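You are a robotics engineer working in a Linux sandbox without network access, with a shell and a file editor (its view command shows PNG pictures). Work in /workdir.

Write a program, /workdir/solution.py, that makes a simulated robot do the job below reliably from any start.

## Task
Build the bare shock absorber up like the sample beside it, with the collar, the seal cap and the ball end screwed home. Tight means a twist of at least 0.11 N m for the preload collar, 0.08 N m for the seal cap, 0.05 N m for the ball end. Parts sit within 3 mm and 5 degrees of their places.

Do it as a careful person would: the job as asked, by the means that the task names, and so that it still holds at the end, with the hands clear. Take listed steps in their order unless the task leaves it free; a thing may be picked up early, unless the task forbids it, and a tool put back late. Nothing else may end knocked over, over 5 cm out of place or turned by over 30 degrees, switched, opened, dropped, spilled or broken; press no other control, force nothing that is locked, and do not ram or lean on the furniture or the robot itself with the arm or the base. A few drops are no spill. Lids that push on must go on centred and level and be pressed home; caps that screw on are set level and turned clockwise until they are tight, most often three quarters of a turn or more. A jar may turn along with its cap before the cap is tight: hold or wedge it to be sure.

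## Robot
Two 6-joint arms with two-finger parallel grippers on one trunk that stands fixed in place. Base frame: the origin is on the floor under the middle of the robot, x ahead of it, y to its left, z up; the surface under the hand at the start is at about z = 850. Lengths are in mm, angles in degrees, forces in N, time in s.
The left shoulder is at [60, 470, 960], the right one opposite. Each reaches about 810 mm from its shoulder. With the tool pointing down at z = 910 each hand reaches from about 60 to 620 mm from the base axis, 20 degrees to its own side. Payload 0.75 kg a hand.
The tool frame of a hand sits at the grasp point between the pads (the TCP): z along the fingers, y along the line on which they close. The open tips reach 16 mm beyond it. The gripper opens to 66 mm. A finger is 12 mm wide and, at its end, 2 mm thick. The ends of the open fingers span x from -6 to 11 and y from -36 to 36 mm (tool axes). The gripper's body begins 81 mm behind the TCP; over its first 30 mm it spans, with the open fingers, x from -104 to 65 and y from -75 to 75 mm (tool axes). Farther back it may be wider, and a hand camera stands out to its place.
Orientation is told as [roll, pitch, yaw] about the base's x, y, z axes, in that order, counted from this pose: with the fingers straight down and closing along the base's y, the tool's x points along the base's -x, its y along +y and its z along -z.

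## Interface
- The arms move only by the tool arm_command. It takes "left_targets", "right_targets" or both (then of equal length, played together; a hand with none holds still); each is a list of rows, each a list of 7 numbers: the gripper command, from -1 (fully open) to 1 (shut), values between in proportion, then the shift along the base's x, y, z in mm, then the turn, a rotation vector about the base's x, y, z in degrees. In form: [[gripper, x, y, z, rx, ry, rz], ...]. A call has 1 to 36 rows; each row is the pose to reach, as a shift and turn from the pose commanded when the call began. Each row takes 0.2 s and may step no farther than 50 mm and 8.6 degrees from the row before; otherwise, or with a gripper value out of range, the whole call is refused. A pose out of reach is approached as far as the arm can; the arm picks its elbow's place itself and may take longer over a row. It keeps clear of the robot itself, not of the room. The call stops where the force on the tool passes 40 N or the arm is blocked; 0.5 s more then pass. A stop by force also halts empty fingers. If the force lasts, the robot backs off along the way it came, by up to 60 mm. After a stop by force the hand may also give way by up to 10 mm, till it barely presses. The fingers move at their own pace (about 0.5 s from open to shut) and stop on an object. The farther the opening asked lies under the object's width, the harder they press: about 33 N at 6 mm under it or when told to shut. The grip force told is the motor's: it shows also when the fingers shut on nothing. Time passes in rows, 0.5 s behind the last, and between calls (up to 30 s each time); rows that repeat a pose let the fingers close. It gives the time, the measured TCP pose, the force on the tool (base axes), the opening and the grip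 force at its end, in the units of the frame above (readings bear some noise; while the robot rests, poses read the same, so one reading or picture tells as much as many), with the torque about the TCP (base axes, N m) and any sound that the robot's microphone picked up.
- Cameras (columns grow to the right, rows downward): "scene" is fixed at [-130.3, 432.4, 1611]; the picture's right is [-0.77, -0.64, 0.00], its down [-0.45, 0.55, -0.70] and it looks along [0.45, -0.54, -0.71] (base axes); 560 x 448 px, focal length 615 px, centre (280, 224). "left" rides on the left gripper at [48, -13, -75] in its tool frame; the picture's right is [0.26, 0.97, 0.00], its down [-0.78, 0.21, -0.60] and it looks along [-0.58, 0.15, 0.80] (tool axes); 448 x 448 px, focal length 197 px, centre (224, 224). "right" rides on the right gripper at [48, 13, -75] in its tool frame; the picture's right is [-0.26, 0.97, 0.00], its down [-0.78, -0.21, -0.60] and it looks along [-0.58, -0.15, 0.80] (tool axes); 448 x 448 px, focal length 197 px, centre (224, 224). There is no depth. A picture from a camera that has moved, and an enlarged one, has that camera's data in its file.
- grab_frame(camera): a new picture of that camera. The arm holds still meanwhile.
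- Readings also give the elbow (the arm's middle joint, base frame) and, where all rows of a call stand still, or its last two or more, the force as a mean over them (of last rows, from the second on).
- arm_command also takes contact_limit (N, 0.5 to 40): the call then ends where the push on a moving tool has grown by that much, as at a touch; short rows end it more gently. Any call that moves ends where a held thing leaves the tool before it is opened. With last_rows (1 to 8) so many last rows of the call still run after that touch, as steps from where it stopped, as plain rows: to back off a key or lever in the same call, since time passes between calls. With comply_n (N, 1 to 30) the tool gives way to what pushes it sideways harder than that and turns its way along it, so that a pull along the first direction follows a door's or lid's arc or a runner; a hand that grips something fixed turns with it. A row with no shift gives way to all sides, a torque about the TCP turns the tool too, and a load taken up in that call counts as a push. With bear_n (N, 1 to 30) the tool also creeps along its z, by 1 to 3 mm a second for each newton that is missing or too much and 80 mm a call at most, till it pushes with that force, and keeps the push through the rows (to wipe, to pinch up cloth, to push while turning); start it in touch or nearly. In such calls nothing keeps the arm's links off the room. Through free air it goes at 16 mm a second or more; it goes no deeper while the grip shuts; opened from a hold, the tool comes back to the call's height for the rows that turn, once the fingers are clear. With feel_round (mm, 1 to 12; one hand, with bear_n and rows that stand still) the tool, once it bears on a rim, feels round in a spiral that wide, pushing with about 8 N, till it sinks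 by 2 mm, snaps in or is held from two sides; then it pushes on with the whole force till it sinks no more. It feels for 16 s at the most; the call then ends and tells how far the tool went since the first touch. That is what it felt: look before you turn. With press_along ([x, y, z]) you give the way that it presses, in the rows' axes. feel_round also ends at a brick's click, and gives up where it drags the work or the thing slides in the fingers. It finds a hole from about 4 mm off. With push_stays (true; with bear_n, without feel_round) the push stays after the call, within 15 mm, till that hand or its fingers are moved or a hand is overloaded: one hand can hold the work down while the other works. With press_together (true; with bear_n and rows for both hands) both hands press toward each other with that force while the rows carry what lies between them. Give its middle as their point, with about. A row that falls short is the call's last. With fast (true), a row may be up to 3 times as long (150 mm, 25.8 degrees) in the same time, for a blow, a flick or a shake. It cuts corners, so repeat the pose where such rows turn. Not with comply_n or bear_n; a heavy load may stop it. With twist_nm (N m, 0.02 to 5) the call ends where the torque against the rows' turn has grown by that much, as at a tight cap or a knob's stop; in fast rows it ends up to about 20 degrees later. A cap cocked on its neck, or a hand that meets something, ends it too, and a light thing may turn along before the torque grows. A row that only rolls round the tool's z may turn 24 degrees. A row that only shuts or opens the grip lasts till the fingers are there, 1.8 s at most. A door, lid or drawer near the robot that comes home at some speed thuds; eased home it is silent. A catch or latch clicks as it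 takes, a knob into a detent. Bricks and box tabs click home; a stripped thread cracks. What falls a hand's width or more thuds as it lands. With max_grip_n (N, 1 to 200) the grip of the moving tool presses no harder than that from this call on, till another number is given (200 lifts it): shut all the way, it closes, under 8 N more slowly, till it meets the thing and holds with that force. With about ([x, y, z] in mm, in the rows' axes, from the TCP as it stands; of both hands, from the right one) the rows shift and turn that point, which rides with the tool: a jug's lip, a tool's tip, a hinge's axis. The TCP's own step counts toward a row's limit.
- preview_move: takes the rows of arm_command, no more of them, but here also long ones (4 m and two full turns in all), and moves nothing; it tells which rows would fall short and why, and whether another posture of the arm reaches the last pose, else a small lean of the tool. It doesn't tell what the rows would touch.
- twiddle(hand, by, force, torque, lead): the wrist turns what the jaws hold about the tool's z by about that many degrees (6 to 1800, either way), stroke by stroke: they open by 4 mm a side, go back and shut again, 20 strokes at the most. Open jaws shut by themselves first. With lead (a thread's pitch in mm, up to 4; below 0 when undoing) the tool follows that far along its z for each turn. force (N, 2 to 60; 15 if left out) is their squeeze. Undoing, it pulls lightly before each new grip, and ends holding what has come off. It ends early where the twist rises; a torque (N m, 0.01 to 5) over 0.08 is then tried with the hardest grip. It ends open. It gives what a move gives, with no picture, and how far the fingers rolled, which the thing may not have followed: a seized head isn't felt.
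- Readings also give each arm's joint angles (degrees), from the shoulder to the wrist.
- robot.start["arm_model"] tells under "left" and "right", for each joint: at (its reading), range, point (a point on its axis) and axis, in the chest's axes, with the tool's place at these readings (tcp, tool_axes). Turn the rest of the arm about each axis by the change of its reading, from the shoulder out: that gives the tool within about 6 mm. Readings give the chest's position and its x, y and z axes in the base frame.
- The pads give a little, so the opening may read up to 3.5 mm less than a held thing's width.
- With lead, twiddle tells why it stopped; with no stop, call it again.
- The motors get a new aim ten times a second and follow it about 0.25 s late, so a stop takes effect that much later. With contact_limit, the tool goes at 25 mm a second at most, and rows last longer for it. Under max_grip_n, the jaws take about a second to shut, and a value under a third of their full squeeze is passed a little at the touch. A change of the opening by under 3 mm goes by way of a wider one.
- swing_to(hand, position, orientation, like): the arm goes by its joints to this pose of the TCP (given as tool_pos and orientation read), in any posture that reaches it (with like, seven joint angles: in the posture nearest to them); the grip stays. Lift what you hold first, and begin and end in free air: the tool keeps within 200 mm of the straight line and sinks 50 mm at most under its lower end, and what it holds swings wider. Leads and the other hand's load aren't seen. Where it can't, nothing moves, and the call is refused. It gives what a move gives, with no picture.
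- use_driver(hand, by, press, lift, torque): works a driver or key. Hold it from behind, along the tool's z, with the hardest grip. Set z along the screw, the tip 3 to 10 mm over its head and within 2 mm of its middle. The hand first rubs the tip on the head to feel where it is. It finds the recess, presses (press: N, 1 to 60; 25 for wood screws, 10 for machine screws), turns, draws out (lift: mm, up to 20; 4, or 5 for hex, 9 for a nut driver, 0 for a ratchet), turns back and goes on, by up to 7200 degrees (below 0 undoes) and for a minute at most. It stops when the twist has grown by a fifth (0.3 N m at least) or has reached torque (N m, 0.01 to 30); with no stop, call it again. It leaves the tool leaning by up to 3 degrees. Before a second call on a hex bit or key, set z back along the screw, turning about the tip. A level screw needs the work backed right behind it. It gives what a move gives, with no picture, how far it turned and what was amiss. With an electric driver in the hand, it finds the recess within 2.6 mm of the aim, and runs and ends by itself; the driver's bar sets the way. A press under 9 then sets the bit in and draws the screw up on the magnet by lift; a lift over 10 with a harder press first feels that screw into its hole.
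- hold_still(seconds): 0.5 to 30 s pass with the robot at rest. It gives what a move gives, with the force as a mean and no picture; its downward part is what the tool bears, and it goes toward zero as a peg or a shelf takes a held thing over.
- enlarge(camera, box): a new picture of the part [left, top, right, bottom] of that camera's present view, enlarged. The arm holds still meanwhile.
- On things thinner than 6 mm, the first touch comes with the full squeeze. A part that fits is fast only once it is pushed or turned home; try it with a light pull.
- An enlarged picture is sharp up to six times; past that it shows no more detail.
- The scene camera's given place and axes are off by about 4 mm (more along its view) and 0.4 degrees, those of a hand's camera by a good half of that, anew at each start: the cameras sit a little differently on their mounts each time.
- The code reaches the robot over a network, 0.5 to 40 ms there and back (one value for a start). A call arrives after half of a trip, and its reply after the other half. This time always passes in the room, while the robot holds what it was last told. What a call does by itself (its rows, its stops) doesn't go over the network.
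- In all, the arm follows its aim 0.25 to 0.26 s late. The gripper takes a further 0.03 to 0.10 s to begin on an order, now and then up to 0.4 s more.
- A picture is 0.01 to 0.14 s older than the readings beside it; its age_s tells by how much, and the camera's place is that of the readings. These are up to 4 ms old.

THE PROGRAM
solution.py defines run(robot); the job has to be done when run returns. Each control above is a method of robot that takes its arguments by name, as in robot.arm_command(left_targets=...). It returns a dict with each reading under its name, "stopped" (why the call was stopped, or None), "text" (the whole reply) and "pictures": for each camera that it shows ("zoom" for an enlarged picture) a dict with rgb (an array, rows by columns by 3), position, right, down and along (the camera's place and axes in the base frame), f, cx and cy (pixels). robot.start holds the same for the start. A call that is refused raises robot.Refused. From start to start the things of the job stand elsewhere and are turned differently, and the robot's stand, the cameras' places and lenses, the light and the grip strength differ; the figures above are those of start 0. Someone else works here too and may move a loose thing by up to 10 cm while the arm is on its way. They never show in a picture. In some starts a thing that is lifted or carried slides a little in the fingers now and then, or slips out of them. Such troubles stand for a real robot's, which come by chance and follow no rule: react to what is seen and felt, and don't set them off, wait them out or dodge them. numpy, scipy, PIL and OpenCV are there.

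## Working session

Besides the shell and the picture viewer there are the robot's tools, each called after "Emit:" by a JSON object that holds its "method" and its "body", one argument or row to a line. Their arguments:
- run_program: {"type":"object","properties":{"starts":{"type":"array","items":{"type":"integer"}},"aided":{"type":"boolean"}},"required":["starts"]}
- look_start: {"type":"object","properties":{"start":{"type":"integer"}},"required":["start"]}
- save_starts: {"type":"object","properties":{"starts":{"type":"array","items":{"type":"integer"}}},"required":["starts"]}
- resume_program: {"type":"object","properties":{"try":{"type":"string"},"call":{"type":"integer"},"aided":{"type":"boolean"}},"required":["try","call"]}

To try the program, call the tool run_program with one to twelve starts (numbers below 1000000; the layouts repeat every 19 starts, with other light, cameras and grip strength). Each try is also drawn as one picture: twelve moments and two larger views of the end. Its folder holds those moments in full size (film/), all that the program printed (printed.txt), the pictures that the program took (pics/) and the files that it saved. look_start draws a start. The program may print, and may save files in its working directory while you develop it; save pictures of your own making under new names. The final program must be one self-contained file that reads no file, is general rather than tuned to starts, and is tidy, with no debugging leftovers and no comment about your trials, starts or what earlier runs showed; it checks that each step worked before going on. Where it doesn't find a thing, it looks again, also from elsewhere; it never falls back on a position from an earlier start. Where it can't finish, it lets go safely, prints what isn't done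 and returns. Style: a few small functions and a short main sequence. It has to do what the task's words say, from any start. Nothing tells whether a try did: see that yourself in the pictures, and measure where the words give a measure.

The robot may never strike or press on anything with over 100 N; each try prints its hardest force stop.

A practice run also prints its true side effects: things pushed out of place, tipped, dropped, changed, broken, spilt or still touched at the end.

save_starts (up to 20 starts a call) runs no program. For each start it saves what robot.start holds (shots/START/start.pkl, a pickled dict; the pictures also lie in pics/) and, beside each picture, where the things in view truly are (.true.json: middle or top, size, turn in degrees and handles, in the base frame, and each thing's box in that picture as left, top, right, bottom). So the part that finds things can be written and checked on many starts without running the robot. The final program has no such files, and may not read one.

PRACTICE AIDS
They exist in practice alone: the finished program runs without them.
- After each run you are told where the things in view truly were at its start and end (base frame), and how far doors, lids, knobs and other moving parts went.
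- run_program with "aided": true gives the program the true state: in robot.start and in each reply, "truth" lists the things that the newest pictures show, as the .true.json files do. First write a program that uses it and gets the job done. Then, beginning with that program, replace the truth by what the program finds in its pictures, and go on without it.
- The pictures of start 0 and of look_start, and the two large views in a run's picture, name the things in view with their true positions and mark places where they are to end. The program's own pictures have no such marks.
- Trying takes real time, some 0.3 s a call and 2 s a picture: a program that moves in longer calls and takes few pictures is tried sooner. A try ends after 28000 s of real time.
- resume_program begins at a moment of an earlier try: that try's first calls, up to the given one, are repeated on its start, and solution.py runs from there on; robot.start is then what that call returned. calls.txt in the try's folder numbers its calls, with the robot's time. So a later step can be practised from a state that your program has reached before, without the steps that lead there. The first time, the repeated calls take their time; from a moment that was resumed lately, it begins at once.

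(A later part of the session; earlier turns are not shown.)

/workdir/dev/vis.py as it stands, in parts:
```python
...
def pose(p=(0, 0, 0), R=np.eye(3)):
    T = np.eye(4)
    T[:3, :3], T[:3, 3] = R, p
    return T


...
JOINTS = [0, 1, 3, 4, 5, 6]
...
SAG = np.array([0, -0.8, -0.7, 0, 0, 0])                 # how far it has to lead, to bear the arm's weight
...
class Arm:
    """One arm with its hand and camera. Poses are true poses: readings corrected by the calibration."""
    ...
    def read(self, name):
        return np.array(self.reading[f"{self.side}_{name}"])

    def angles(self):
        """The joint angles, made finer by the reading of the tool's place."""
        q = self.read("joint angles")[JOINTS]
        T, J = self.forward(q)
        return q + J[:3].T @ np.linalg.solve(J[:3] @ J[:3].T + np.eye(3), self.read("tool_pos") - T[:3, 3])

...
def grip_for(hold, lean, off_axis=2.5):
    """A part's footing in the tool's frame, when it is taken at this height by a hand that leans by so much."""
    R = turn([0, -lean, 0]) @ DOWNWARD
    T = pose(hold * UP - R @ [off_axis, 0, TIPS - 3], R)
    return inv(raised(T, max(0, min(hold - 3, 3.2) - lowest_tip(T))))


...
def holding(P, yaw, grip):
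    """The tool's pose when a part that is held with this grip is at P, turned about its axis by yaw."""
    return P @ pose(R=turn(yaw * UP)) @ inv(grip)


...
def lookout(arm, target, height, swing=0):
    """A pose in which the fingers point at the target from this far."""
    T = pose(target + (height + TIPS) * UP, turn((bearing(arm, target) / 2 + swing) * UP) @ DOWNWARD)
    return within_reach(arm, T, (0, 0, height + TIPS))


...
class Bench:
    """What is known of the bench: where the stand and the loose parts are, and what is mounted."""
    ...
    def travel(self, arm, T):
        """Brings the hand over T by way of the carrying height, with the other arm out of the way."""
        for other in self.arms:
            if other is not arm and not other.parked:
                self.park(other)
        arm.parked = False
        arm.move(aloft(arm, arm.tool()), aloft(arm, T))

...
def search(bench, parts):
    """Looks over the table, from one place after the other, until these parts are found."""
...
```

```bash
cd /workdir; grep -l "held up" runs/*/printed.txt; grep -h "stopped:" runs/*/log.txt | sed 's/^ *[0-9.]* *call [0-9]* //' | sed 's/[0-9.-]\+/N/g' | cut -c1-260 | sort | uniq -c | sort -rn | head -20
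```

```text
runs/027_start1011/printed.txt
runs/034_start4001/printed.txt
runs/039_start5000/printed.txt
   1697 arm_command stopped: None ['stops so far: N, the hardest at N N']
     56  N TROUBLE in settle : the left arm was stopped: stopped in row N (left hand): the force on the tool passed its limit at N N (the readings are from after the stop); the commanded pose is now the measured one
     31 arm_command stopped: stopped in row N (left hand): the force on the tool passed its limit at N N (the readings are from after the stop); the commanded pose is now the measured one ['stops so far: N, the hardest at N N', 'stopped in row N (left hand): the force
     28 arm_command stopped: None ['heard: thud']
     28  N TROUBLE in play : the left arm was stopped: stopped in row N (left hand): the force on the tool passed its limit at N N (the readings are from after the stop); the commanded pose is now the measured one
     24  N TROUBLE in take : the left arm was stopped: stopped in row N (left hand): the force on the tool passed its limit at N N (the readings are from after the stop); the commanded pose is now the measured one
     16 arm_command stopped: None ["left hand out of reach, approached as far as the arm can: row N (row N: the arm would meet the robot's body; short by N mm and N degrees)"]
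      7 arm_command stopped: None ["right hand out of reach, approached as far as the arm can: row N (row N: the arm would meet the robot's body; short by N mm and N degrees)"]
      6 N TROUBLE in settle : the left arm was stopped: stopped in row N (left hand): the force on the tool passed its limit at N N (the readings are from after the stop); the commanded pose is now the measured one
      5 arm_command stopped: stopped in row N (right hand): the force on the tool passed its limit at N N (the readings are from after the stop); the commanded pose is now the measured one ['stops so far: N, the hardest at N N', 'stopped in row N (right hand): the for
      4  N TROUBLE in put_down : the left arm was stopped: stopped in row N (left hand): the force on the tool passed its limit at N N (the readings are from after the stop); the commanded pose is now the measured one
      3 N TROUBLE in put_down : the left arm was stopped: stopped in row N (left hand): the force on the tool passed its limit at N N (the readings are from after the stop); the commanded pose is now the measured one
      3 N TROUBLE in play : the left arm was stopped: stopped in row N (left hand): the force on the tool passed its limit at N N (the readings are from after the stop); the commanded pose is now the measured one
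      3  N TROUBLE in move : the left arm was stopped: stopped in row N (left hand): the force on the tool passed its limit at N N (the readings are from after the stop); the commanded pose is now the measured one
      2 arm_command stopped: stopped in row N (left hand): the held thing left the tool; the commanded pose is now the measured one ['stopped in row N (left hand): the held thing left the tool; the commanded pose is now the measured one']
      2 N TROUBLE in move : the left arm was stopped: stopped in row N (left hand): the force on the tool passed its limit at N N (the readings are from after the stop); the commanded pose is now the measured one
      2  N TROUBLE in settle : the right arm was stopped: stopped in row N (right hand): the held thing left the tool; the commanded pose is now the measured one
      2  N TROUBLE in settle : the right arm was stopped: stopped in row N (right hand): the force on the tool passed its limit at N N (the readings are from after the stop); the commanded pose is now the measured one
      1 arm_command stopped: stopped in row N (right hand): the held thing left the tool; the commanded pose is now the measured one ['stopped in row N (right hand): the held thing left the tool; the commanded pose is now the measured one']
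      1 arm_command stopped: None ['heard: thud, thud, thud']
```

```bash
cd /workdir; cat runs/027_start1011/printed.txt; echo; cat runs/034_start4001/printed.txt | head -20; grep -n "held up" -B8 runs/034_start4001/log.txt | cut -c1-240 | head -60; grep -n "held thing left" -A14 runs/*/log.txt | grep -v likely | cut -c1-250 | head -70
```

```text
The preload collar is screwed home with 0.26 N m.
The seal cap is screwed home with 0.19 N m.
Trying again: the left arm was held up.
The ball end is screwed home with 0.10 N m.
The shock absorber is built.

preload collar: tilt 0 z 854.0 -> 0 ['seen upright'] 20s
shock spring: tilt 111 z 856.0 -> 111 ['unfound'] 333s
seal cap: tilt 90 z 860.0 -> 90 ['the left arm was held up', 'the left arm was held up', 'the left arm was held up', 'the left arm was held up', 'the left arm was held up', 'the left arm was held up'] 329s
bump stop not tipped stopped in row 15 (left hand): the held thing left the tool; the commanded pose is now the measured one
ball end not tipped the right arm was held up
.tool()), aloft(arm, T))
    ~~~~~~~~^^^^^^^^^^^^^^^^^^^^^^^^^^^^^^^^^^^^^^^
  File "solution.py", line 1369, in g
    try: r=f(*a,**k)
           ~^^^^^^^^
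  File "solution.py", line 610, in move
    self.play(path[1:], touching)
    ~~~~~~~~~^^^^^^^^^^^^^^^^^^^^
  File "solution.py", line 1369, in g
    try: r=f(*a,**k)
           ~^^^^^^^^
  File "solution.py", line 585, in play
    self.send(commands)
    ~~~~~~~~~^^^^^^^^^^
  File "solution.py", line 576, in send
243- 675.6     like 0.07 colour 1.00 NO [280.7  187.48 859.17] spin -103 true [216.0, 318.0, 860.0] yaw 67.0 tilt 90 age 0
244- 675.6  [59] far seal cap share 0.74 off [   1.19   -0.93   10.81 -177.15    0.     -0.71] doubt [2.  2.  2.  6.  6.  0.1]
245- 675.6     like 0.69 colour 0.50 ok [226.88 308.45 858.47] spin 114 true [216.0, 318.0, 860.0] yaw 67.0 tilt 90 age 0
246- 675.6 FOUND seal cap (array([222., 311., 849.]), 'head 157 tilt 90') true [216.0, 318.0, 860.0] yaw 67.0 tilt 90 age 0
247- 675.6 GRASP seal cap left yaw -0 lean -32 direct False lies True tilt 15
248- 695.3  [60] table seal cap share 0.72 off [ 0.29  1.27 -3.03 -0.03 -0.19  0.  ] doubt [2.5 2.5 3.  4.  4.  0.1]
249- 695.3     like 0.87 colour 0.54 ok [229.18 306.1  858.2 ] spin 114 true [216.0, 318.0, 860.0] yaw 67.0 tilt 90 age 0
250- 696.3    call 184 arm_command stopped: None ["left hand out of reach, approached as far as the arm can: row 1 (row 1: the arm would meet the robot's body; short by 5.0 mm and 0.0 degrees)"]
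251: 696.3 TROUBLE in play : the left arm was held up
252: 696.3 TROUBLE in move : the left arm was held up
253: 696.3 TROUBLE in take : the left arm was held up
--
271- 705.9 FOUND seal cap (array([220., 312., 847.]), 'head 157 tilt 90') true [216.0, 318.0, 860.0] yaw 67.0 tilt 90 age 0
272- 705.9 GRASP seal cap left yaw -0 lean -32 direct False lies True tilt 15
273- 727.3  [65] table seal cap share 0.72 off [-0.57  1.25 -4.76 -0.15 -0.02 -0.  ] doubt [2.5 2.5 3.  4.  4.  0.1]
274- 727.3     like 0.83 colour 0.58 ok [229.26 306.27 857.68] spin 115 true [216.0, 318.0, 860.0] yaw 67.0 tilt 90 age 0
275- 728.7    call 195 arm_command stopped: None ["left hand out of reach, approached as far as the arm can: row 3 (row 3: the arm would meet the robot's body; short by 8.0 mm and 0.0 degrees)"]
276- 729.4    call 196 arm_command stopped: None ["left hand out of reach, approached as far as the arm can: row 1 (row 1: the arm would meet the robot's body; short by 9.0 mm and 1.0 degrees)"]
277- 730.1    call 197 arm_command stopped: None ["left hand out of reach, approached as far as the arm can: row 1 (row 1: the arm would meet the robot's body; short by 9.0 mm and 1.0 degrees)"]
278- 730.8    call 198 arm_command stopped: None ["left hand out of reach, approached as far as the arm can: row 1 (row 1: the arm would meet the robot's body; short by 10.0 mm and 1.0 degrees)"]
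279: 730.8 TROUBLE in play : the left arm was held up
280: 730.8 TROUBLE in move : the left arm was held up
281: 730.8 TROUBLE in settle : the left arm was held up
282: 730.8 TROUBLE in settle : the left arm was held up
283: 730.8 TROUBLE in take : the left arm was held up
--
317- 756.8 FOUND seal cap (array([224., 310., 848.]), 'head 157 tilt 91') true [216.0, 318.0, 860.0] yaw 67.0 tilt 90 age 0
318- 756.8 GRASP seal cap left yaw -0 lean -32 direct False lies True tilt 15
319- 780.5  [74] table seal cap share 0.58 off [-0.42  0.81 -0.72  0.3  -0.3   0.  ] doubt [2.5 2.5 3.  4.  4.  0.1]
320- 780.5     like 0.83 colour 0.50 ok [229.45 306.31 858.01] spin 114 true [216.0, 318.0, 860.0] yaw 67.0 tilt 90 age 0
321- 781.6    call 216 arm_command stopped: None ["left hand out of reach, approached as far as the arm can: row 2 (row 2: the arm would meet the robot's body; short by 9.0 mm and 0.0 degrees)"]
322- 782.4    call 217 arm_command stopped: None ["left hand out of reach, approached as far as the arm can: row 1 (row 1: the arm would meet the robot's body; short by 9.0 mm and 1.0 degrees)"]
323- 783.1    call 218 arm_command stopped: None ["left hand out of reach, approached as far as the arm can: row 1 (row 1: the arm would meet the robot's body; short by 9.0 mm and 1.0 degrees)"]
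324- 783.8    call 219 arm_command stopped: None ["left hand out of reach, approached as far as the arm can: row 1 (row 1: the arm would meet the robot's body; short by 9.0 mm and 1.0 degrees)"]
325: 783.8 TROUBLE in play : the left arm was held up
326: 783.8 TROUBLE in move : the left arm was held up
327: 783.8 TROUBLE in settle : the left arm was held up
328: 783.8 TROUBLE in settle : the left arm was held up
329: 783.8 TROUBLE in take : the left arm was held up
--
345- 793.5  [78] far seal cap share 0.74 off [   1.07   -0.15    9.6  -176.83   -0.     -0.26] doubt [2.  2.  2.  6.  6.  0.1]
346- 793.5     like 0.66 colour 0.50 ok [225.39 309.07 856.46] spin 114 true [216.0, 318.0, 860.0] yaw 67.0 tilt 90 age 0
347- 793.5 FOUND seal cap (array([220., 311., 847.]), 'head 157 tilt 90') true [216.0, 318.0, 860.0] yaw 67.0 tilt 90 age 0
348- 793.5 GRASP seal cap left yaw -0 lean -32 direct False lies True tilt 15
349- 815.2  [79] table seal cap share 0.74 off [-1.64  1.13 -4.79 -0.39  0.14 -0.  ] doubt [2.5 2.5 3.  4.  4.  0.1]
350- 815.2     like 0.83 colour 0.50 ok [229.35 306.15 858.11] spin 114 true [216.0, 318.0, 860.0] yaw 67.0 tilt 90 age 0
351- 816.4    call 230 arm_command stopped: None ["left hand out of reach, approached as far as the arm can: row 2 (row 2: the arm would meet the robot's body; short by 11.0 mm and 0.0 degrees)"]
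352- 817.1    call 231 arm_command stopped: None ["left hand out of reach, approached as far as the arm can: row 1 (row 1: the arm would meet the robot's body; short by 10.0 mm and 1.0 degrees)"]
353: 817.1 TROUBLE in play : the left arm was held up
354: 817.1 TROUBLE in move : the left arm was held up
355: 817.1 TROUBLE in settle : the left arm was held up
356: 817.1 TROUBLE in settle : the left arm was held up
357: 817.1 TROUBLE in take : the left arm was held up
--
390- 843.0     like 0.74 colour 0.50 ok [229.32 307.03 857.35] spin 114 true [216.0, 318.0, 860.0] yaw 67.0 tilt 90 age 0
391- 843.0 FOUND seal cap (array([224., 309., 848.]), 'head 157 tilt 90') true [216.0, 318.0, 860.0] yaw 67.0 tilt 90 age 0
392- 843.0 GRASP seal cap left yaw -0 lean -32 direct False lies True tilt 15
393- 867.6  [88] table seal cap share 0.51 off [ 3.49  0.58 -1.   -0.26  0.63 -0.  ] doubt [2.5 2.5 3.  4.  4.  0.1]
394- 867.6     like 0.75 colour 1.00 ok [230.04 306.1  853.87] spin 114 true [216.0, 318.0, 860.0] yaw 67.0 tilt 90 age 0
395- 869.0    call 249 arm_command stopped: None ["left hand out of reach, approached as far as the arm can: row 3 (row 3: the arm would meet the robot's body; short by 11.0 mm and 0.0 degrees)"]
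runs/022_start216/log.txt:560: 808.9    call 566 arm_command stopped: stopped in row 1 (right hand): the held thing left the tool; the commanded pose is now the measured one ['stopped in row 1 (right hand): the held thing left the tool; the commanded
runs/022_start216/log.txt:561: 808.9 TROUBLE in play : the right arm was stopped: stopped in row 1 (right hand): the held thing left the tool; the commanded pose is now the measured one
runs/022_start216/log.txt:562: 808.9 TROUBLE in move : the right arm was stopped: stopped in row 1 (right hand): the held thing left the tool; the commanded pose is now the measured one
runs/022_start216/log.txt:563: 808.9 TROUBLE in settle : the right arm was stopped: stopped in row 1 (right hand): the held thing left the tool; the commanded pose is now the measured one
runs/022_start216/log.txt:564: 808.9 TROUBLE in settle : the right arm was stopped: stopped in row 1 (right hand): the held thing left the tool; the commanded pose is now the measured one
runs/022_start216/log.txt:565: 808.9 TROUBLE in put_down : the right arm was stopped: stopped in row 1 (right hand): the held thing left the tool; the commanded pose is now the measured one
runs/022_start216/log.txt-566- 809.9   open 0 r tips [  -3.84 -127.13    6.85] tilt 16.4 F [ 2.  2. -0.] w 0.0 g 24.9 part [  -4.71 -128.6     3.45]
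runs/022_start216/log.txt-567- 809.9 INSPECT ball end
runs/022_start216/log.txt-568- 815.3   open 66 r tips [-55.6   -1.41 175.96] tilt 1.1 F [-1. -1. -1.] w 65.6 g 0.1
runs/022_start216/log.txt-569- 815.3  [110] stand share 0.92 off [ 0.19  0.19 -0.41  0.04 -0.1  -0.14] doubt [4.  4.  4.  0.8 0.8 0.8]
runs/022_start216/log.txt-570- 815.3  [111] mounted ball end share 0.12 off [ 0.05  0.02  2.72  0.01 -0.06  0.8 ] doubt [ 0.2  0.2  2.   0.5  0.5 10. ]
runs/022_start216/log.txt-571- 815.3     like 0.07 colour 0.08 NO [ 371.2  -114.18  978.62] spin 1 true [309.0, -261.0, 855.0] yaw -148.0 tilt 97 age 0
runs/022_start216/log.txt-572- 815.3 GAP ball end None true [309.0, -261.0, 855.0] yaw -148.0 tilt 97 age 0
runs/022_start216/log.txt-573- 820.6 SCAN right [ 381. -174.  850.]
runs/022_start216/log.txt-575- 828.4 SCAN left [381.  36. 850.]
runs/022_start216/log.txt-577- 828.4  [112] far ball end share 0.37 off [ 0.42  0.1  -0.02 -0.03  0.02 -2.38] doubt [ 2.   2.   0.4  0.2  0.2 10. ]
runs/022_start216/log.txt-578- 828.4     like 0.37 colour 0.92 NO [415.47 -84.13 849.98] spin 158 true [309.0, -261.0, 855.0] yaw -148.0 tilt 97 age 0
runs/022_start216/log.txt-579- 828.4  [113] far ball end share 0.34 off [-0.2  -0.18  0.    0.    0.02  2.64] doubt [ 2.   2.   0.4  0.2  0.2 10. ]
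--
runs/034_start4001/log.txt:457: 940.1    call 282 arm_command stopped: stopped in row 15 (left hand): the held thing left the tool; the commanded pose is now the measured one ['stopped in row 15 (left hand): the held thing left the tool; the commande
runs/034_start4001/log.txt:458: 940.1 TROUBLE in play : stopped in row 15 (left hand): the held thing left the tool; the commanded pose is now the measured one
runs/034_start4001/log.txt:459: 940.1 TROUBLE in move : stopped in row 15 (left hand): the held thing left the tool; the commanded pose is now the measured one
runs/034_start4001/log.txt:460: 940.1 TROUBLE in put_down : stopped in row 15 (left hand): the held thing left the tool; the commanded pose is now the measured one
runs/034_start4001/log.txt:461: 940.1 TROUBLE in take : stopped in row 15 (left hand): the held thing left the tool; the commanded pose is now the measured one
runs/034_start4001/log.txt-462- 941.0   open 0 l tips [-101.28   50.77   22.7 ] tilt 38.2 F [ 1. -0.  1.] w 0.0 g 21.6 part [-88.13  52.81  17.28]
runs/034_start4001/log.txt-463- 941.0 TAKE ball end call 283
runs/034_start4001/log.txt-464- 941.0 GRASP ball end right yaw 70 lean 32 direct False lies False tilt 21
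runs/034_start4001/log.txt-465- 954.1   open 66 r tips [-106.87   -6.46  192.65] tilt 1.5 F [2. 7. 5.] w 65.9 g 0.0
runs/034_start4001/log.txt-466- 954.1 SCAN right [246.  18. 850.]
runs/034_start4001/log.txt-468- 954.1  [99] far ball end share 0.84 off [ 1.2  -0.3   0.05  0.05  0.04 -7.51] doubt [ 2.   2.   0.4  0.2  0.2 10. ]
runs/034_start4001/log.txt-469- 954.1     like 0.91 colour 1.00 ok [245.34  16.74 850.05] spin 52 true [241.0, 25.0, 864.0] yaw -127.0 tilt 0 age 0
runs/034_start4001/log.txt-473- 954.1  [100] far preload collar share 0.51 off [ 0.77  0.79 -0.22  0.03  0.06  0.  ] doubt [2.  2.  0.4 0.2 0.2 0.1]
runs/034_start4001/log.txt-474- 954.1     like 0.72 colour 0.92 ok [236.25 -56.35 849.78] spin 0 true [232.0, -48.0, 854.0] yaw -178.0 tilt 0 age 0
--
runs/037_start4023/log.txt:65: 101.2    call 49 arm_command stopped: stopped in row 27 (left hand): the held thing left the tool; the commanded pose is now the measured one ['stopped in row 27 (left hand): the held thing left the tool; the commanded 
runs/037_start4023/log.txt:66: 101.2 TROUBLE in play : stopped in row 27 (left hand): the held thing left the tool; the commanded pose is now the measured one
runs/037_start4023/log.txt:67: 101.2 TROUBLE in move : stopped in row 27 (left hand): the held thing left the tool; the commanded pose is now the measured one
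runs/037_start4023/log.txt:68: 101.2 TROUBLE in put_on : stopped in row 27 (left hand): the held thing left the tool; the commanded pose is now the measured one
runs/037_start4023/log.txt-69- 102.1   open 0 l tips [  3.27  -0.53 180.1 ] tilt 15.8 F [ 5. -8.  5.] w 0.0 g 26.0 part [  2.12   1.06 173.96]
runs/037_start4023/log.txt-70- 102.1 INSPECT preload collar
runs/037_start4023/log.txt-71- 111.2   open 66 r tips [-57.75   0.95 173.16] tilt 0.3 F [ -7. -12.  -5.] w 66.0 g 0.0
runs/037_start4023/log.txt-72- 111.2  [22] stand share 0.66 off [-0.3  -0.28 -0.07 -0.02 -0.05 -0.11] doubt [4.  4.  4.  0.8 0.8 0.8]
runs/037_start4023/log.txt-73- 111.2  [23] mounted preload collar share 0.21 off [ 0.11  0.06  4.21 -0.01  0.14 -0.  ] doubt [0.2 0.2 2.  0.5 0.5 0.1]
runs/037_start4023/log.txt-74- 111.2     like 0.31 colour 0.27 NO [372.6  -31.05 889.91] spin 0 true [377.0, -19.0, 929.0] yaw -171.0 tilt 24 age 0
runs/037_start4023/log.txt-75- 111.2 GAP preload collar None true [377.0, -19.0, 929.0] yaw -171.0 tilt 24 age 0
runs/037_start4023/log.txt-76- 115.3 SCAN right [ 383. -291.  850.]
runs/037_start4023/log.txt-78- 131.4 SCAN left [382. 299. 850.]
runs/037_start4023/log.txt-79- 145.4 SCAN left [302.   9. 850.]
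runs/037_start4023/log.txt-82- 165.1 SCAN right [ 303. -171.  850.]
```

```bash
cd /workdir; cat > solution.py <<'E'
import numpy as np
from scipy.spatial.transform import Rotation as Ro
np.set_printoptions(precision=2, suppress=True)
D = np.diag([-1., 1, -1])
def R(r): return Ro.from_euler('xyz', r['left_orientation'], degrees=True).as_matrix() @ D
def show(t, r): print(t, r['left_tool_pos'], r['left_orientation'], 'z', R(r)[:, 2] * 57.3, r['left_joint angles'], r['stopped'], [l for l in r['text'].split('\n') if 'reach' in l])
def run(robot):
    s = robot.start
    show('stop', s); print(s['text'][:300])
    z = R(s)[:, 2]
    show('still', robot.arm_command(left_targets=[[1, 0, 0, 0, 0, 0, 0]] * 8))
    show('up', robot.arm_command(left_targets=[[1, -10 * k, 25 * k, 25 * k, 0, 0, 0] for k in (1, 2, 3, 4, 4, 4)]))
    for by in (80, 80, -80, -80, -80, -80, 80, 80):
        rows = [[1, 0, 0, 0, *(z * by * k / 10)] for k in [*range(1, 11), 10, 10]]
        show(by, robot.arm_command(left_targets=rows))
E
```

```text
(no output)
```

Emit:
{"method": "resume_program", "body": {
  "try": "039_start5000",
  "call": 400
}}

```text
start 5000: the program ran to its end; ended at 551 s after 10 calls; force stops 0; side effects: none; picture: runs/042_start5000/film.png
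truly, at the start (base frame, mm): bump stop middle [292.0, -98.0, 855.0], turned 8.0 degrees; spacer ring middle [373.0, 448.0, 854.0], turned -94.0 degrees; shock spring middle [250.0, 54.0, 882.0], turned 121.0 degrees; spring cup middle [299.0, 343.0, 856.0], turned -17.0 degrees; preload collar middle [400.0, 158.0, 854.0], turned -31.0 degrees; seal cap middle [381.0, 309.0, 856.0], turned 131.0 degrees; ball end middle [409.0, -56.0, 864.0], turned -71.0 degrees; steering wheel middle [516.0, 306.0, 1002.0], turned to 0.0 degrees (shut 0.0, open 35.0); steering trim knob middle [557.0, 318.0, 1043.0], turned to -0.0 degrees (shut -90.0, open 90.0); transmitter power switch middle [557.0, 367.0, 1042.0], slid to 0.0 (shut 0.0, open 8.0); yellow-ringed spare front wheel middle [510.0, 200.0, 867.0], turned -90.0 degrees; truing lever middle [576.0, 53.0, 1005.0], turned to -0.0 degrees (shut 0.0, open 28.0); radio transmitter middle [560.0, 332.0, 966.0], turned -90.0 degrees; truer switch middle [544.0, 104.0, 890.0], slid to 0.0 (shut 0.0, open 12.0); sanding block middle [540.0, -165.0, 865.0], turned 0.0 degrees; truer arbor middle [583.0, 30.0, 920.0], turned to -0.0 degrees (shut 0.0, open 360.0)
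truly, at the end (base frame, mm): bump stop middle [292.0, -98.0, 855.0], turned 15.0 degrees; spacer ring middle [325.0, 130.0, 897.0], turned -53.0 degrees; shock spring middle [250.0, 54.0, 882.0], turned 121.0 degrees; spring cup middle [299.0, 343.0, 856.0], turned -17.0 degrees; preload collar middle [325.0, 130.0, 889.0], turned 98.0 degrees; seal cap middle [325.0, 130.0, 936.0], turned -109.0 degrees; ball end middle [409.0, -56.0, 864.0], turned -71.0 degrees; truing lever middle [576.0, 53.0, 1005.0], turned to -0.0 degrees (shut 0.0, open 28.0); truer switch middle [544.0, 104.0, 890.0], slid to 0.0 (shut 0.0, open 12.0); truer arbor middle [583.0, 30.0, 920.0], turned to -0.0 degrees (shut 0.0, open 360.0); yellow-ringed spare front wheel middle [510.0, 200.0, 867.0], turned -90.0 degrees; tyre truer middle [600.0, 30.0, 910.0], turned -90.0 degrees; steering wheel middle [516.0, 306.0, 1002.0], turned to 0.0 degrees (shut 0.0, open 35.0); dusting brush middle [620.0, -100.0, 858.0], turned 0.0 degrees; steering trim knob middle [557.0, 318.0, 1043.0], turned to -0.0 degrees (shut -90.0, open 90.0)
truly, parts that move: steering wheel turns from 0 (shut) to 35 (open) degrees: 0 at the start, 0 to 0 on the way, 0 at the end; steering trim knob turns from -90 (shut) to 90 (open) degrees: -0 at the start, -0 to -0 on the way, -0 at the end; transmitter power switch slides from 0 (shut) to 8 (open) mm: 0 at the start, 0 to 0 on the way, 0 at the end; truing lever turns from 0 (shut) to 28 (open) degrees: -0 at the start, -0 to -0 on the way, -0 at the end; truer switch slides from 0 (shut) to 12 (open) mm: 0 at the start, 0 to 0 on the way, 0 at the end; truer arbor turns from 0 (shut) to 360 (open) degrees: -0 at the start, -0 to -0 on the way, -0 at the end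; pack D connector turns from 0 (shut) to 40 (open) degrees: -0 at the start, -0 to -0 on the way, -0 at the end
stop [290.9, -105.6, 906.6] [3.1, -18.7, -73.0] z [  8.33 -16.64 -54.2 ] [68.7, 46.0, 0.0, 49.7, -1.9, 65.5, -3.3] stopped in row 3 (left hand): the held thing left the tool; the commanded pose is now the measured one []
clock: 523.5
left_tool_pos: [290.9, -105.6, 906.6]
left_orientation: [3.1, -18.7, -73.0]
left_force: [0.4, -0.8, 2.4]
left_wrist_torque: [0.03, 0.11, -0.04]
left_width: 0.6
left_grip_force: 0.1
left_joint angles: [68.7, 46.0, 0.0, 49.7, -1.9, 65.5, -3.3]
left_elbow: [153.0, 230.0, 1125.0]
right_tool
still [290.9, -105.7, 905.8] [3.1, -18.7, -73.0] z [  8.33 -16.64 -54.2 ] [68.7, 46.1, 0.0, 49.7, -1.9, 65.4, -3.3] None []
up [252.8, -8.2, 996.4] [3.1, -17.7, -73.1] z [  8.02 -15.74 -54.51] [68.7, 19.6, 0.0, 77.4, -1.9, 65.3, -3.4] None []
80 [249.0, -6.2, 998.2] [16.8, -1.0, -152.4] z [  6.82 -15.12 -54.85] [68.7, 19.5, 0.0, 76.9, -1.0, 66.8, -83.4] None []
80 [251.1, -5.3, 1003.3] [3.4, 16.3, 128.4] z [  7.31 -14.69 -54.9 ] [68.7, 19.5, 0.0, 75.8, -1.5, 68.0, -163.1] None []
-80 [249.4, -7.9, 1001.0] [17.2, -1.0, -153.2] z [  6.79 -15.55 -54.73] [68.7, 19.5, 0.0, 76.4, -0.8, 66.9, -84.3] None []
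-80 [252.6, -6.9, 997.9] [3.0, -17.5, -73.1] z [  7.87 -15.59 -54.57] [68.7, 19.4, 0.0, 77.4, -1.9, 65.6, -3.5] None []
-80 [253.8, -5.0, 999.3] [-16.3, -6.6, 8.8] z [  8.71 -14.93 -54.63] [68.9, 19.3, 0.0, 77.1, -3.0, 66.3, 77.4] None []
-80 [251.2, -4.7, 1004.6] [-8.9, 14.2, 86.3] z [  7.95 -14.43 -54.88] [68.9, 19.4, 0.0, 75.7, -2.3, 68.3, 156.8] None []
80 [253.9, -6.7, 1001.3] [-16.5, -6.7, 9.2] z [  8.93 -15.04 -54.57] [69.0, 19.4, 0.0, 76.6, -3.1, 66.4, 78.0] None []
80 [250.7, -7.4, 996.7] [3.1, -17.5, -72.7] z [  8.07 -15.51 -54.57] [69.0, 19.4, 0.0, 77.6, -2.2, 65.4, -2.7] None []
```

```bash
cd /workdir; cat > src/exp13.py <<'E'


np.set_printoptions(precision=1, suppress=True, linewidth=200)
_send=Arm.send
def send(self,commands,turn_limit=8.0,**options):
    last=commands[-1]
    try: _send(self,commands,turn_limit,**options)
    finally:
        print('  cmd',last,'diff',last-self.angles(),'raw',self.read('joint angles')[JOINTS]-self.angles(),'sag',self.sag,[l[:150] for l in self.reading['text'].split('\n') if 'reach' in l])
Arm.send=send
def run(robot):
    cam=dict(position=[0,0,0],right=[1,0,0],down=[0,1,0],along=[0,0,1])
    class R:
        start=dict(robot.start,pictures=dict(left=cam,right=cam)); arm_command=staticmethod(robot.arm_command)
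    bench=Bench(R); arm=bench.arms[0]; bench.arms[1].parked=True
    arm.command,arm.sag=arm.angles(),SAG
    B=np.array([293,-100,850.])
    def go(name,T):
        print(name)
        try: bench.travel(arm,T)
        except Trouble as e: print('   TROUBLE',e)
    go('view',lookout(arm,np.array([265,130,850.]),172))
    for k in range(2):
        go('lookout',lookout(arm,B-[25,0,0],200,0))
        go('grasp',holding(pose(B),-70,grip_for(7.2,16)))
        go('lookout',lookout(arm,B-[25,0,0],200,0))
        go('reversed',holding(pose(B),160,grip_for(7.2,-16)))
E
cat dev/vis.py src/exp13.py > solution.py; python3 -c "import solution"
```

```text
(no output)
```

Emit:
{"method": "resume_program", "body": {
  "try": "039_start5000",
  "call": 400
}}

```text
start 5000: the program ran to its end; ended at 560 s after 9 calls; force stops 0; side effects: none; picture: runs/043_start5000/film.png
truly, at the start (base frame, mm): bump stop middle [292.0, -98.0, 855.0], turned 8.0 degrees; spacer ring middle [373.0, 448.0, 854.0], turned -94.0 degrees; shock spring middle [250.0, 54.0, 882.0], turned 121.0 degrees; spring cup middle [299.0, 343.0, 856.0], turned -17.0 degrees; preload collar middle [400.0, 158.0, 854.0], turned -31.0 degrees; seal cap middle [381.0, 309.0, 856.0], turned 131.0 degrees; ball end middle [409.0, -56.0, 864.0], turned -71.0 degrees; steering wheel middle [516.0, 306.0, 1002.0], turned to 0.0 degrees (shut 0.0, open 35.0); steering trim knob middle [557.0, 318.0, 1043.0], turned to -0.0 degrees (shut -90.0, open 90.0); transmitter power switch middle [557.0, 367.0, 1042.0], slid to 0.0 (shut 0.0, open 8.0); yellow-ringed spare front wheel middle [510.0, 200.0, 867.0], turned -90.0 degrees; truing lever middle [576.0, 53.0, 1005.0], turned to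 -0.0 degrees (shut 0.0, open 28.0); radio transmitter middle [560.0, 332.0, 966.0], turned -90.0 degrees; truer switch middle [544.0, 104.0, 890.0], slid to 0.0 (shut 0.0, open 12.0); sanding block middle [540.0, -165.0, 865.0], turned 0.0 degrees; truer arbor middle [583.0, 30.0, 920.0], turned to -0.0 degrees (shut 0.0, open 360.0)
truly, at the end (base frame, mm): bump stop middle [292.0, -98.0, 855.0], turned 15.0 degrees; spacer ring middle [325.0, 130.0, 897.0], turned -53.0 degrees; shock spring middle [250.0, 54.0, 882.0], turned 121.0 degrees; spring cup middle [299.0, 343.0, 856.0], turned -17.0 degrees; preload collar middle [325.0, 130.0, 889.0], turned 98.0 degrees; seal cap middle [325.0, 130.0, 936.0], turned -109.0 degrees; ball end middle [409.0, -56.0, 864.0], turned -71.0 degrees; sanding block middle [540.0, -165.0, 865.0], turned 0.0 degrees; truing lever middle [576.0, 53.0, 1005.0], turned to -0.0 degrees (shut 0.0, open 28.0); truer arbor middle [583.0, 30.0, 920.0], turned to -0.0 degrees (shut 0.0, open 360.0); truer switch middle [544.0, 104.0, 890.0], slid to 0.0 (shut 0.0, open 12.0); tyre truer middle [600.0, 30.0, 910.0], turned -90.0 degrees; dusting brush middle [620.0, -100.0, 858.0], turned 0.0 degrees; yellow-ringed spare front wheel middle [510.0, 200.0, 867.0], turned -90.0 degrees
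truly, parts that move: steering wheel turns from 0 (shut) to 35 (open) degrees: 0 at the start, 0 to 0 on the way, 0 at the end; steering trim knob turns from -90 (shut) to 90 (open) degrees: -0 at the start, -0 to -0 on the way, -0 at the end; transmitter power switch slides from 0 (shut) to 8 (open) mm: 0 at the start, 0 to 0 on the way, 0 at the end; truing lever turns from 0 (shut) to 28 (open) degrees: -0 at the start, -0 to -0 on the way, -0 at the end; truer switch slides from 0 (shut) to 12 (open) mm: 0 at the start, 0 to 0 on the way, 0 at the end; truer arbor turns from 0 (shut) to 360 (open) degrees: -0 at the start, -0 to -0 on the way, -0 at the end
view
  cmd [58.7  5.9 84.5  0.1 88.2 29.8] diff [-0.8 -1.2  1.5  0.7 -0.9 -0.3] raw [ 0.  0. -0.  0. -0. -0.] sag [ 0.  -0.8 -0.7  0.   0.   0. ] []
lookout
  cmd [69.6 33.5 41.3  0.7 90.7 35.3] diff [-0.  -1.7  2.7  0.8 -1.8 -0.1] raw [-0.  0. -0. -0. -0. -0.] sag [-0.6 -0.8  0.9  0.6 -0.8  0. ] []
grasp
  cmd [67.1 39.4 38.2  1.5 77.7 -2.9] diff [-0.4 -0.8  0.6  0.2 -0.7 -0.4] raw [-0.1  0.1 -0.  -0.  -0.   0. ] sag [-0.2 -1.2  2.2  0.7 -1.7  0. ] []
lookout
  cmd [69.9 32.  42.6  0.3 90.6 35.3] diff [-0.1 -2.7  2.4  0.8 -1.2 -0.2] raw [-0.  0. -0. -0. -0. -0.] sag [-0.2 -1.2  1.2  0.3 -0.8 -0. ] []
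reversed
  cmd [  72.6   39.4   36.4  -13.2   80.9 -127.3] diff [ 0.5 -4.5  8.3 -1.1 -6.1  1. ] raw [ 0.  0. -0.  0. -0.  0.] sag [-0.2 -2.2  1.9  0.7 -1.1 -0. ] []
lookout
  cmd [70.  29.2 49.2 -0.9 85.4 36. ] diff [-0.5 -2.6  2.   0.6 -1.4  0.3] raw [ 0.  0. -0.  0. -0. -0.] sag [ 0.3 -4.   7.8 -1.  -6.   0.6] []
grasp
  cmd [67.1 37.4 38.6  1.3 77.9 -2.3] diff [-0.3 -1.4  1.9  0.1 -1.4 -0.5] raw [-0.  0. -0. -0. -0. -0.] sag [-0.3 -3.1  2.6  0.5 -1.5  0.6] []
lookout
  cmd [69.9 31.3 43.9  0.1 90.  35.2] diff [ 0.2 -3.   3.3  0.4 -1.8  0.1] raw [ 0. -0. -0.  0. -0. -0.] sag [-0.3 -1.9  2.5  0.2 -1.5 -0.1] []
reversed
  cmd [  72.9   39.1   37.3  -13.5   80.4 -127.4] diff [ 0.6 -3.6  6.5 -1.1 -4.7  1.1] raw [-0.  0.  0. -0.  0. -0.] sag [-0.  -2.5  2.8  0.4 -1.7 -0.1] []
```

```bash
cd /workdir; cat > dev/gripstat.py <<'E'
import glob,re,sys,numpy as np
np.set_printoptions(precision=1,suppress=True,linewidth=200)
sys.path.insert(0,'/workdir/dev')
import vis
rows={}
for f in sorted(glob.glob('/workdir/runs/0*/log.txt')):
    if int(f.split('/')[-2][:3])<22: continue
    cur=None
    for l in open(f):
        m=re.search(r'GRASP (.*) (left|right) yaw (\S+) lean (\S+) direct (\w+)',l)
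        if m: cur=dict(name=m[1],lean=float(m[4]),direct=m[5],f=f.split('/')[-2],lies='lies True' in l); continue
        m=re.search(r'open 0 \w tips \[(.*?)\].* w (\S+) g (\S+)',l)
        if m and cur and 'g' not in cur: cur['z']=float(m[1].split()[2]); cur['w']=float(m[2]); cur['r']=np.array(m[1].split(),float)
        m=re.search(r'  grip \[(.*?)\] \[(.*?)\]',l)
        if m and cur and 'g' not in cur and cur['direct']=='True':
            cur['g']=np.array(m[1].split(),float); cur['t']=np.array(m[2].split(),float); rows.setdefault(cur['name'],[]).append(cur)
for p in vis.PARTS:
    R=rows.get(p.name,[])
    out=[]
    for c in R:
        G=vis.grip_for(p.hold,c['lean'])
        up=G[:3,2]; d=c['g']-G[:3,3]
        # height of the lowest tip corner over the part's foot, as seen
        out.append((-(d@up),d[0],c['w'],c['lean'],c.get('z',0),c['f']))
    a=np.array([o[:5] for o in out])
    print(p.name,len(a),'hand too high by: mean %.1f sd %.1f'%(a[:,0].mean(),a[:,0].std()),np.percentile(a[:,0],[0,5,25,50,75,95,100]),'x',np.percentile(a[:,1],[0,5,50,95,100]),'w',np.percentile(a[:,2],[0,5,50,95,100]))
    if p is vis.BUMP:
        for o in sorted(out,key=lambda o:-o[0])[:14]: print('   ',np.array(o[:5]),o[5])
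E
python3 dev/gripstat.py; grep -h "Trying again" runs/0{27,32,39}_*/printed.txt | sed 's/[0-9]\+/N/g' | sort | uniq -c | sort -rn
```

```text
preload collar 56 hand too high by: mean -1.1 sd 1.7 [-4.6 -3.5 -1.9 -1.3 -0.3  1.5  5.6] x [-4.6 -4.3 -0.   5.8  7.9] w [26.9 27.2 27.6 28.  28.1]
spacer ring 55 hand too high by: mean -0.7 sd 1.0 [-3.1 -2.1 -1.2 -0.8  0.   1.1  1.6] x [-3.4 -3.2 -0.2  3.8  5.7] w [25.9 26.2 26.4 26.9 27. ]
seal cap 57 hand too high by: mean -1.0 sd 1.1 [-3.2 -2.4 -1.9 -1.  -0.2  1.1  1.8] x [-5.  -3.9  0.   3.8  4.5] w [17.5 17.6 17.8 18.2 18.3]
bump stop 69 hand too high by: mean -2.7 sd 1.6 [-9.4 -4.8 -3.5 -2.6 -2.   0.2  1. ] x [-6.8 -3.4 -0.3  3.1  4.8] w [11.9 12.1 12.6 13.2 13.3]
    [ 1.   2.  12.2 -0.   5.1] 037_start4020
    [ 0.6  1.3 12.6 -0.   5.3] 026_start410
    [ 0.3  2.2 12.2 -8.   6.7] 029_start2011
    [ 0.3  1.6 12.2 -0.   4.9] 037_start4024
    [ 0.1  0.7 12.2  8.   6.1] 037_start4025
    [-0.1 -1.4 12.9  8.   3.8] 026_start215
    [-0.4  1.1 12.2 16.   6. ] 040_start5000
    [-1.1  1.8 12.2 -0.   4.6] 029_start2003
    [-1.1  2.1 12.2 -0.   4.5] 031_start1011
    [ -1.1   0.6  13.2 -16.    1.6] 031_start2012
    [-1.4  0.4 12.5 -0.   4. ] 031_start2006
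    [-1.5  2.9 12.6 -8.   4.6] 030_start2012
    [ -1.5   4.8  12.2 -16.  178.1] 026_start402
    [ -1.6   4.2  12.6 -16.    6.4] 029_start2019
shock spring 51 hand too high by: mean -2.9 sd 4.8 [-17.5 -16.3  -3.4  -1.3   0.3   1.2   1.4] x [-27.8 -27.2  -0.1  37.8  38.6] w [23.5 23.5 23.8 24.1 24.2]
spring cup 50 hand too high by: mean -0.4 sd 1.1 [-2.4 -1.7 -1.2 -0.5  0.3  1.6  2.4] x [-4.3 -3.5 -0.3  4.5  4.6] w [26.  26.2 26.7 27.  27.2]
ball end 50 hand too high by: mean -0.5 sd 1.7 [-4.4 -3.2 -1.5 -0.7  0.2  1.8  4.3] x [-7.  -4.8  0.3  3.4  5.1] w [10.1 10.2 10.6 11.1 12.5]
      7 Trying again: the left arm was held up.
      6 Trying again: the preload collar does not show under the hand.
      4 Trying again: the shock spring does not go down.
      3 Trying again: the bump stop has tilted between the fingers.
      2 Trying again: the spacer ring does not show under the hand.
      2 Trying again: the bump stop does not show under the hand.
      2 Trying again: stopped in row N (left hand): the held thing left the tool; the commanded pose is now the measured one.
      1 Trying again: the seal cap does not show under the hand.
      1 Trying again: the seal cap does not go down.
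      1 Trying again: the fingers missed the bump stop.
      1 Trying again: the bump stop does not go down.
      1 Trying again: the ball end does not go down.
```

```bash
cd /workdir; for d in src_bak22 src_bak24 src_bak26 src_bak29 src_bak31 src_bak32 src_bak37 src; do echo $d $(grep -A1 '^BUMP' $d/b_shapes.py | tr -d '\n' | sed 's/  */ /g'); done; for r in 022_start216 026_start410 027_start1000 029_start2011 031_start1011 032_start3003 037_start4020; do echo $r $(grep -A1 '^BUMP' runs/$r/solution.py | tr -d '\n' | sed 's/  */ /g'); done; for f in runs/0{27,32,39}_*/printed.txt; do grep -H "bump" $f; done;  grep -c "TROUBLE in \(put_on\|take\).*bump" runs/0{22,24,25,26,28,29,30,31,37}_*/log.txt 2>/dev/null | grep -v ':0'; grep -h "TROUBLE in \(put_on\|take\).*bump" runs/0{22,24,25,26,28,29,30,31,37}_*/log.txt | sed 's/^ *[0-9.]* //' | sort | uniq -c
```

```text
src_bak22 BUMP = Part("bump stop", "green", ((7.09, 0), (7.2, 6.2), (5.09, 10.7)), 2.3, ((7.09, 0), (7.2, 6.2), (5.09, 10.7), (2.68, 10.7), (2.38, 10.35)), 92.0, 5.2, sure=0.5)
src_bak24 BUMP = Part("bump stop", "green", ((7.09, 0), (7.2, 6.2), (5.09, 10.7)), 2.3, ((7.09, 0), (7.2, 6.2), (5.09, 10.7), (2.68, 10.7), (2.38, 10.35)), 92.0, 5.2, sure=0.5)
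src_bak26 BUMP = Part("bump stop", "green", ((7.09, 0), (7.2, 6.2), (5.09, 10.7)), 2.3, ((7.09, 0), (7.2, 6.2), (5.09, 10.7), (2.68, 10.7), (2.38, 10.35)), 92.0, 7.2, sure=0.5)
src_bak29 BUMP = Part("bump stop", "green", ((7.09, 0), (7.2, 6.2), (5.09, 10.7)), 2.3, ((7.09, 0), (7.2, 6.2), (5.09, 10.7), (2.68, 10.7), (2.38, 10.35)), 92.0, 7.2, sure=0.5)
src_bak31 BUMP = Part("bump stop", "green", ((7.09, 0), (7.2, 6.2), (5.09, 10.7)), 2.3, ((7.09, 0), (7.2, 6.2), (5.09, 10.7), (2.68, 10.7), (2.38, 10.35)), 92.0, 7.2, sure=0.5)
src_bak32 BUMP = Part("bump stop", "green", ((7.09, 0), (7.2, 6.2), (5.09, 10.7)), 2.3, ((7.09, 0), (7.2, 6.2), (5.09, 10.7), (2.68, 10.7), (2.38, 10.35)), 92.0, 7.2, sure=0.5)
src_bak37 BUMP = Part("bump stop", "green", ((7.09, 0), (7.2, 6.2), (5.09, 10.7)), 2.3, ((2.7, 0), (7.09, 0), (7.2, 6.2), (5.09, 10.7), (2.68, 10.7), (2.38, 10.35)), 92.0, 7.2, sure=0.5)
src BUMP = Part("bump stop", "green", ((7.09, 0), (7.2, 6.2), (5.09, 10.7)), 2.3, ((2.7, 0), (7.09, 0), (7.2, 6.2), (5.09, 10.7), (2.68, 10.7), (2.38, 10.35)), 92.0, 7.2, sure=0.5)
022_start216 BUMP = Part("bump stop", "green", ((7.09, 0), (7.2, 6.2), (5.09, 10.7)), 2.3, ((7.09, 0), (7.2, 6.2), (5.09, 10.7), (2.68, 10.7), (2.38, 10.35)), 92.0, 5.2, sure=0.5)
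026_start410 BUMP = Part("bump stop", "green", ((7.09, 0), (7.2, 6.2), (5.09, 10.7)), 2.3, ((7.09, 0), (7.2, 6.2), (5.09, 10.7), (2.68, 10.7), (2.38, 10.35)), 92.0, 7.2, sure=0.5)
027_start1000 BUMP = Part("bump stop", "green", ((7.09, 0), (7.2, 6.2), (5.09, 10.7)), 2.3, ((7.09, 0), (7.2, 6.2), (5.09, 10.7), (2.68, 10.7), (2.38, 10.35)), 92.0, 7.2, sure=0.5)
029_start2011 BUMP = Part("bump stop", "green", ((7.09, 0), (7.2, 6.2), (5.09, 10.7)), 2.3, ((7.09, 0), (7.2, 6.2), (5.09, 10.7), (2.68, 10.7), (2.38, 10.35)), 92.0, 7.2, sure=0.5)
031_start1011 BUMP = Part("bump stop", "green", ((7.09, 0), (7.2, 6.2), (5.09, 10.7)), 2.3, ((7.09, 0), (7.2, 6.2), (5.09, 10.7), (2.68, 10.7), (2.38, 10.35)), 92.0, 7.2, sure=0.5)
032_start3003 BUMP = Part("bump stop", "green", ((7.09, 0), (7.2, 6.2), (5.09, 10.7)), 2.3, ((7.09, 0), (7.2, 6.2), (5.09, 10.7), (2.68, 10.7), (2.38, 10.35)), 92.0, 7.2, sure=0.5)
037_start4020 BUMP = Part("bump stop", "green", ((7.09, 0), (7.2, 6.2), (5.09, 10.7)), 2.3, ((2.7, 0), (7.09, 0), (7.2, 6.2), (5.09, 10.7), (2.68, 10.7), (2.38, 10.35)), 92.0, 7.2, sure=0.5)
runs/027_start1001/printed.txt:Trying again: the bump stop has tilted between the fingers.
runs/027_start1007/printed.txt:Trying again: the bump stop does not show under the hand.
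runs/027_start1009/printed.txt:Trying again: the bump stop has tilted between the fingers.
runs/032_start3003/printed.txt:Stopped: the bump stop could not be put on. Not done: bump stop, shock spring, spring cup, ball end.
runs/039_start5000/printed.txt:Trying again: the fingers missed the bump stop.
runs/039_start5002/printed.txt:Trying again: the bump stop has tilted between the fingers.
runs/039_start5002/printed.txt:Trying again: the bump stop does not show under the hand.
runs/039_start5011/printed.txt:Trying again: the bump stop does not go down.
runs/022_start215/log.txt:3
runs/022_start226/log.txt:1
runs/024_start211/log.txt:4
runs/024_start309/log.txt:15
runs/026_start309/log.txt:1
runs/026_start402/log.txt:1
runs/026_start408/log.txt:2
runs/029_start2000/log.txt:1
runs/029_start2001/log.txt:1
runs/029_start2012/log.txt:1
runs/029_start2019/log.txt:1
runs/037_start4020/log.txt:2
runs/037_start4021/log.txt:1
runs/037_start4022/log.txt:1
runs/037_start4024/log.txt:1
runs/037_start4027/log.txt:1
     19 TROUBLE in put_on : the bump stop does not go down
     10 TROUBLE in put_on : the bump stop does not show between the fingers
      7 TROUBLE in put_on : the bump stop has tilted between the fingers
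      1 TROUBLE in take : the bump stop is no longer where it wasgrep: runs/025_*/log.txt: No such file or directory
grep: runs/028_*/log.txt: No such file or directory
```

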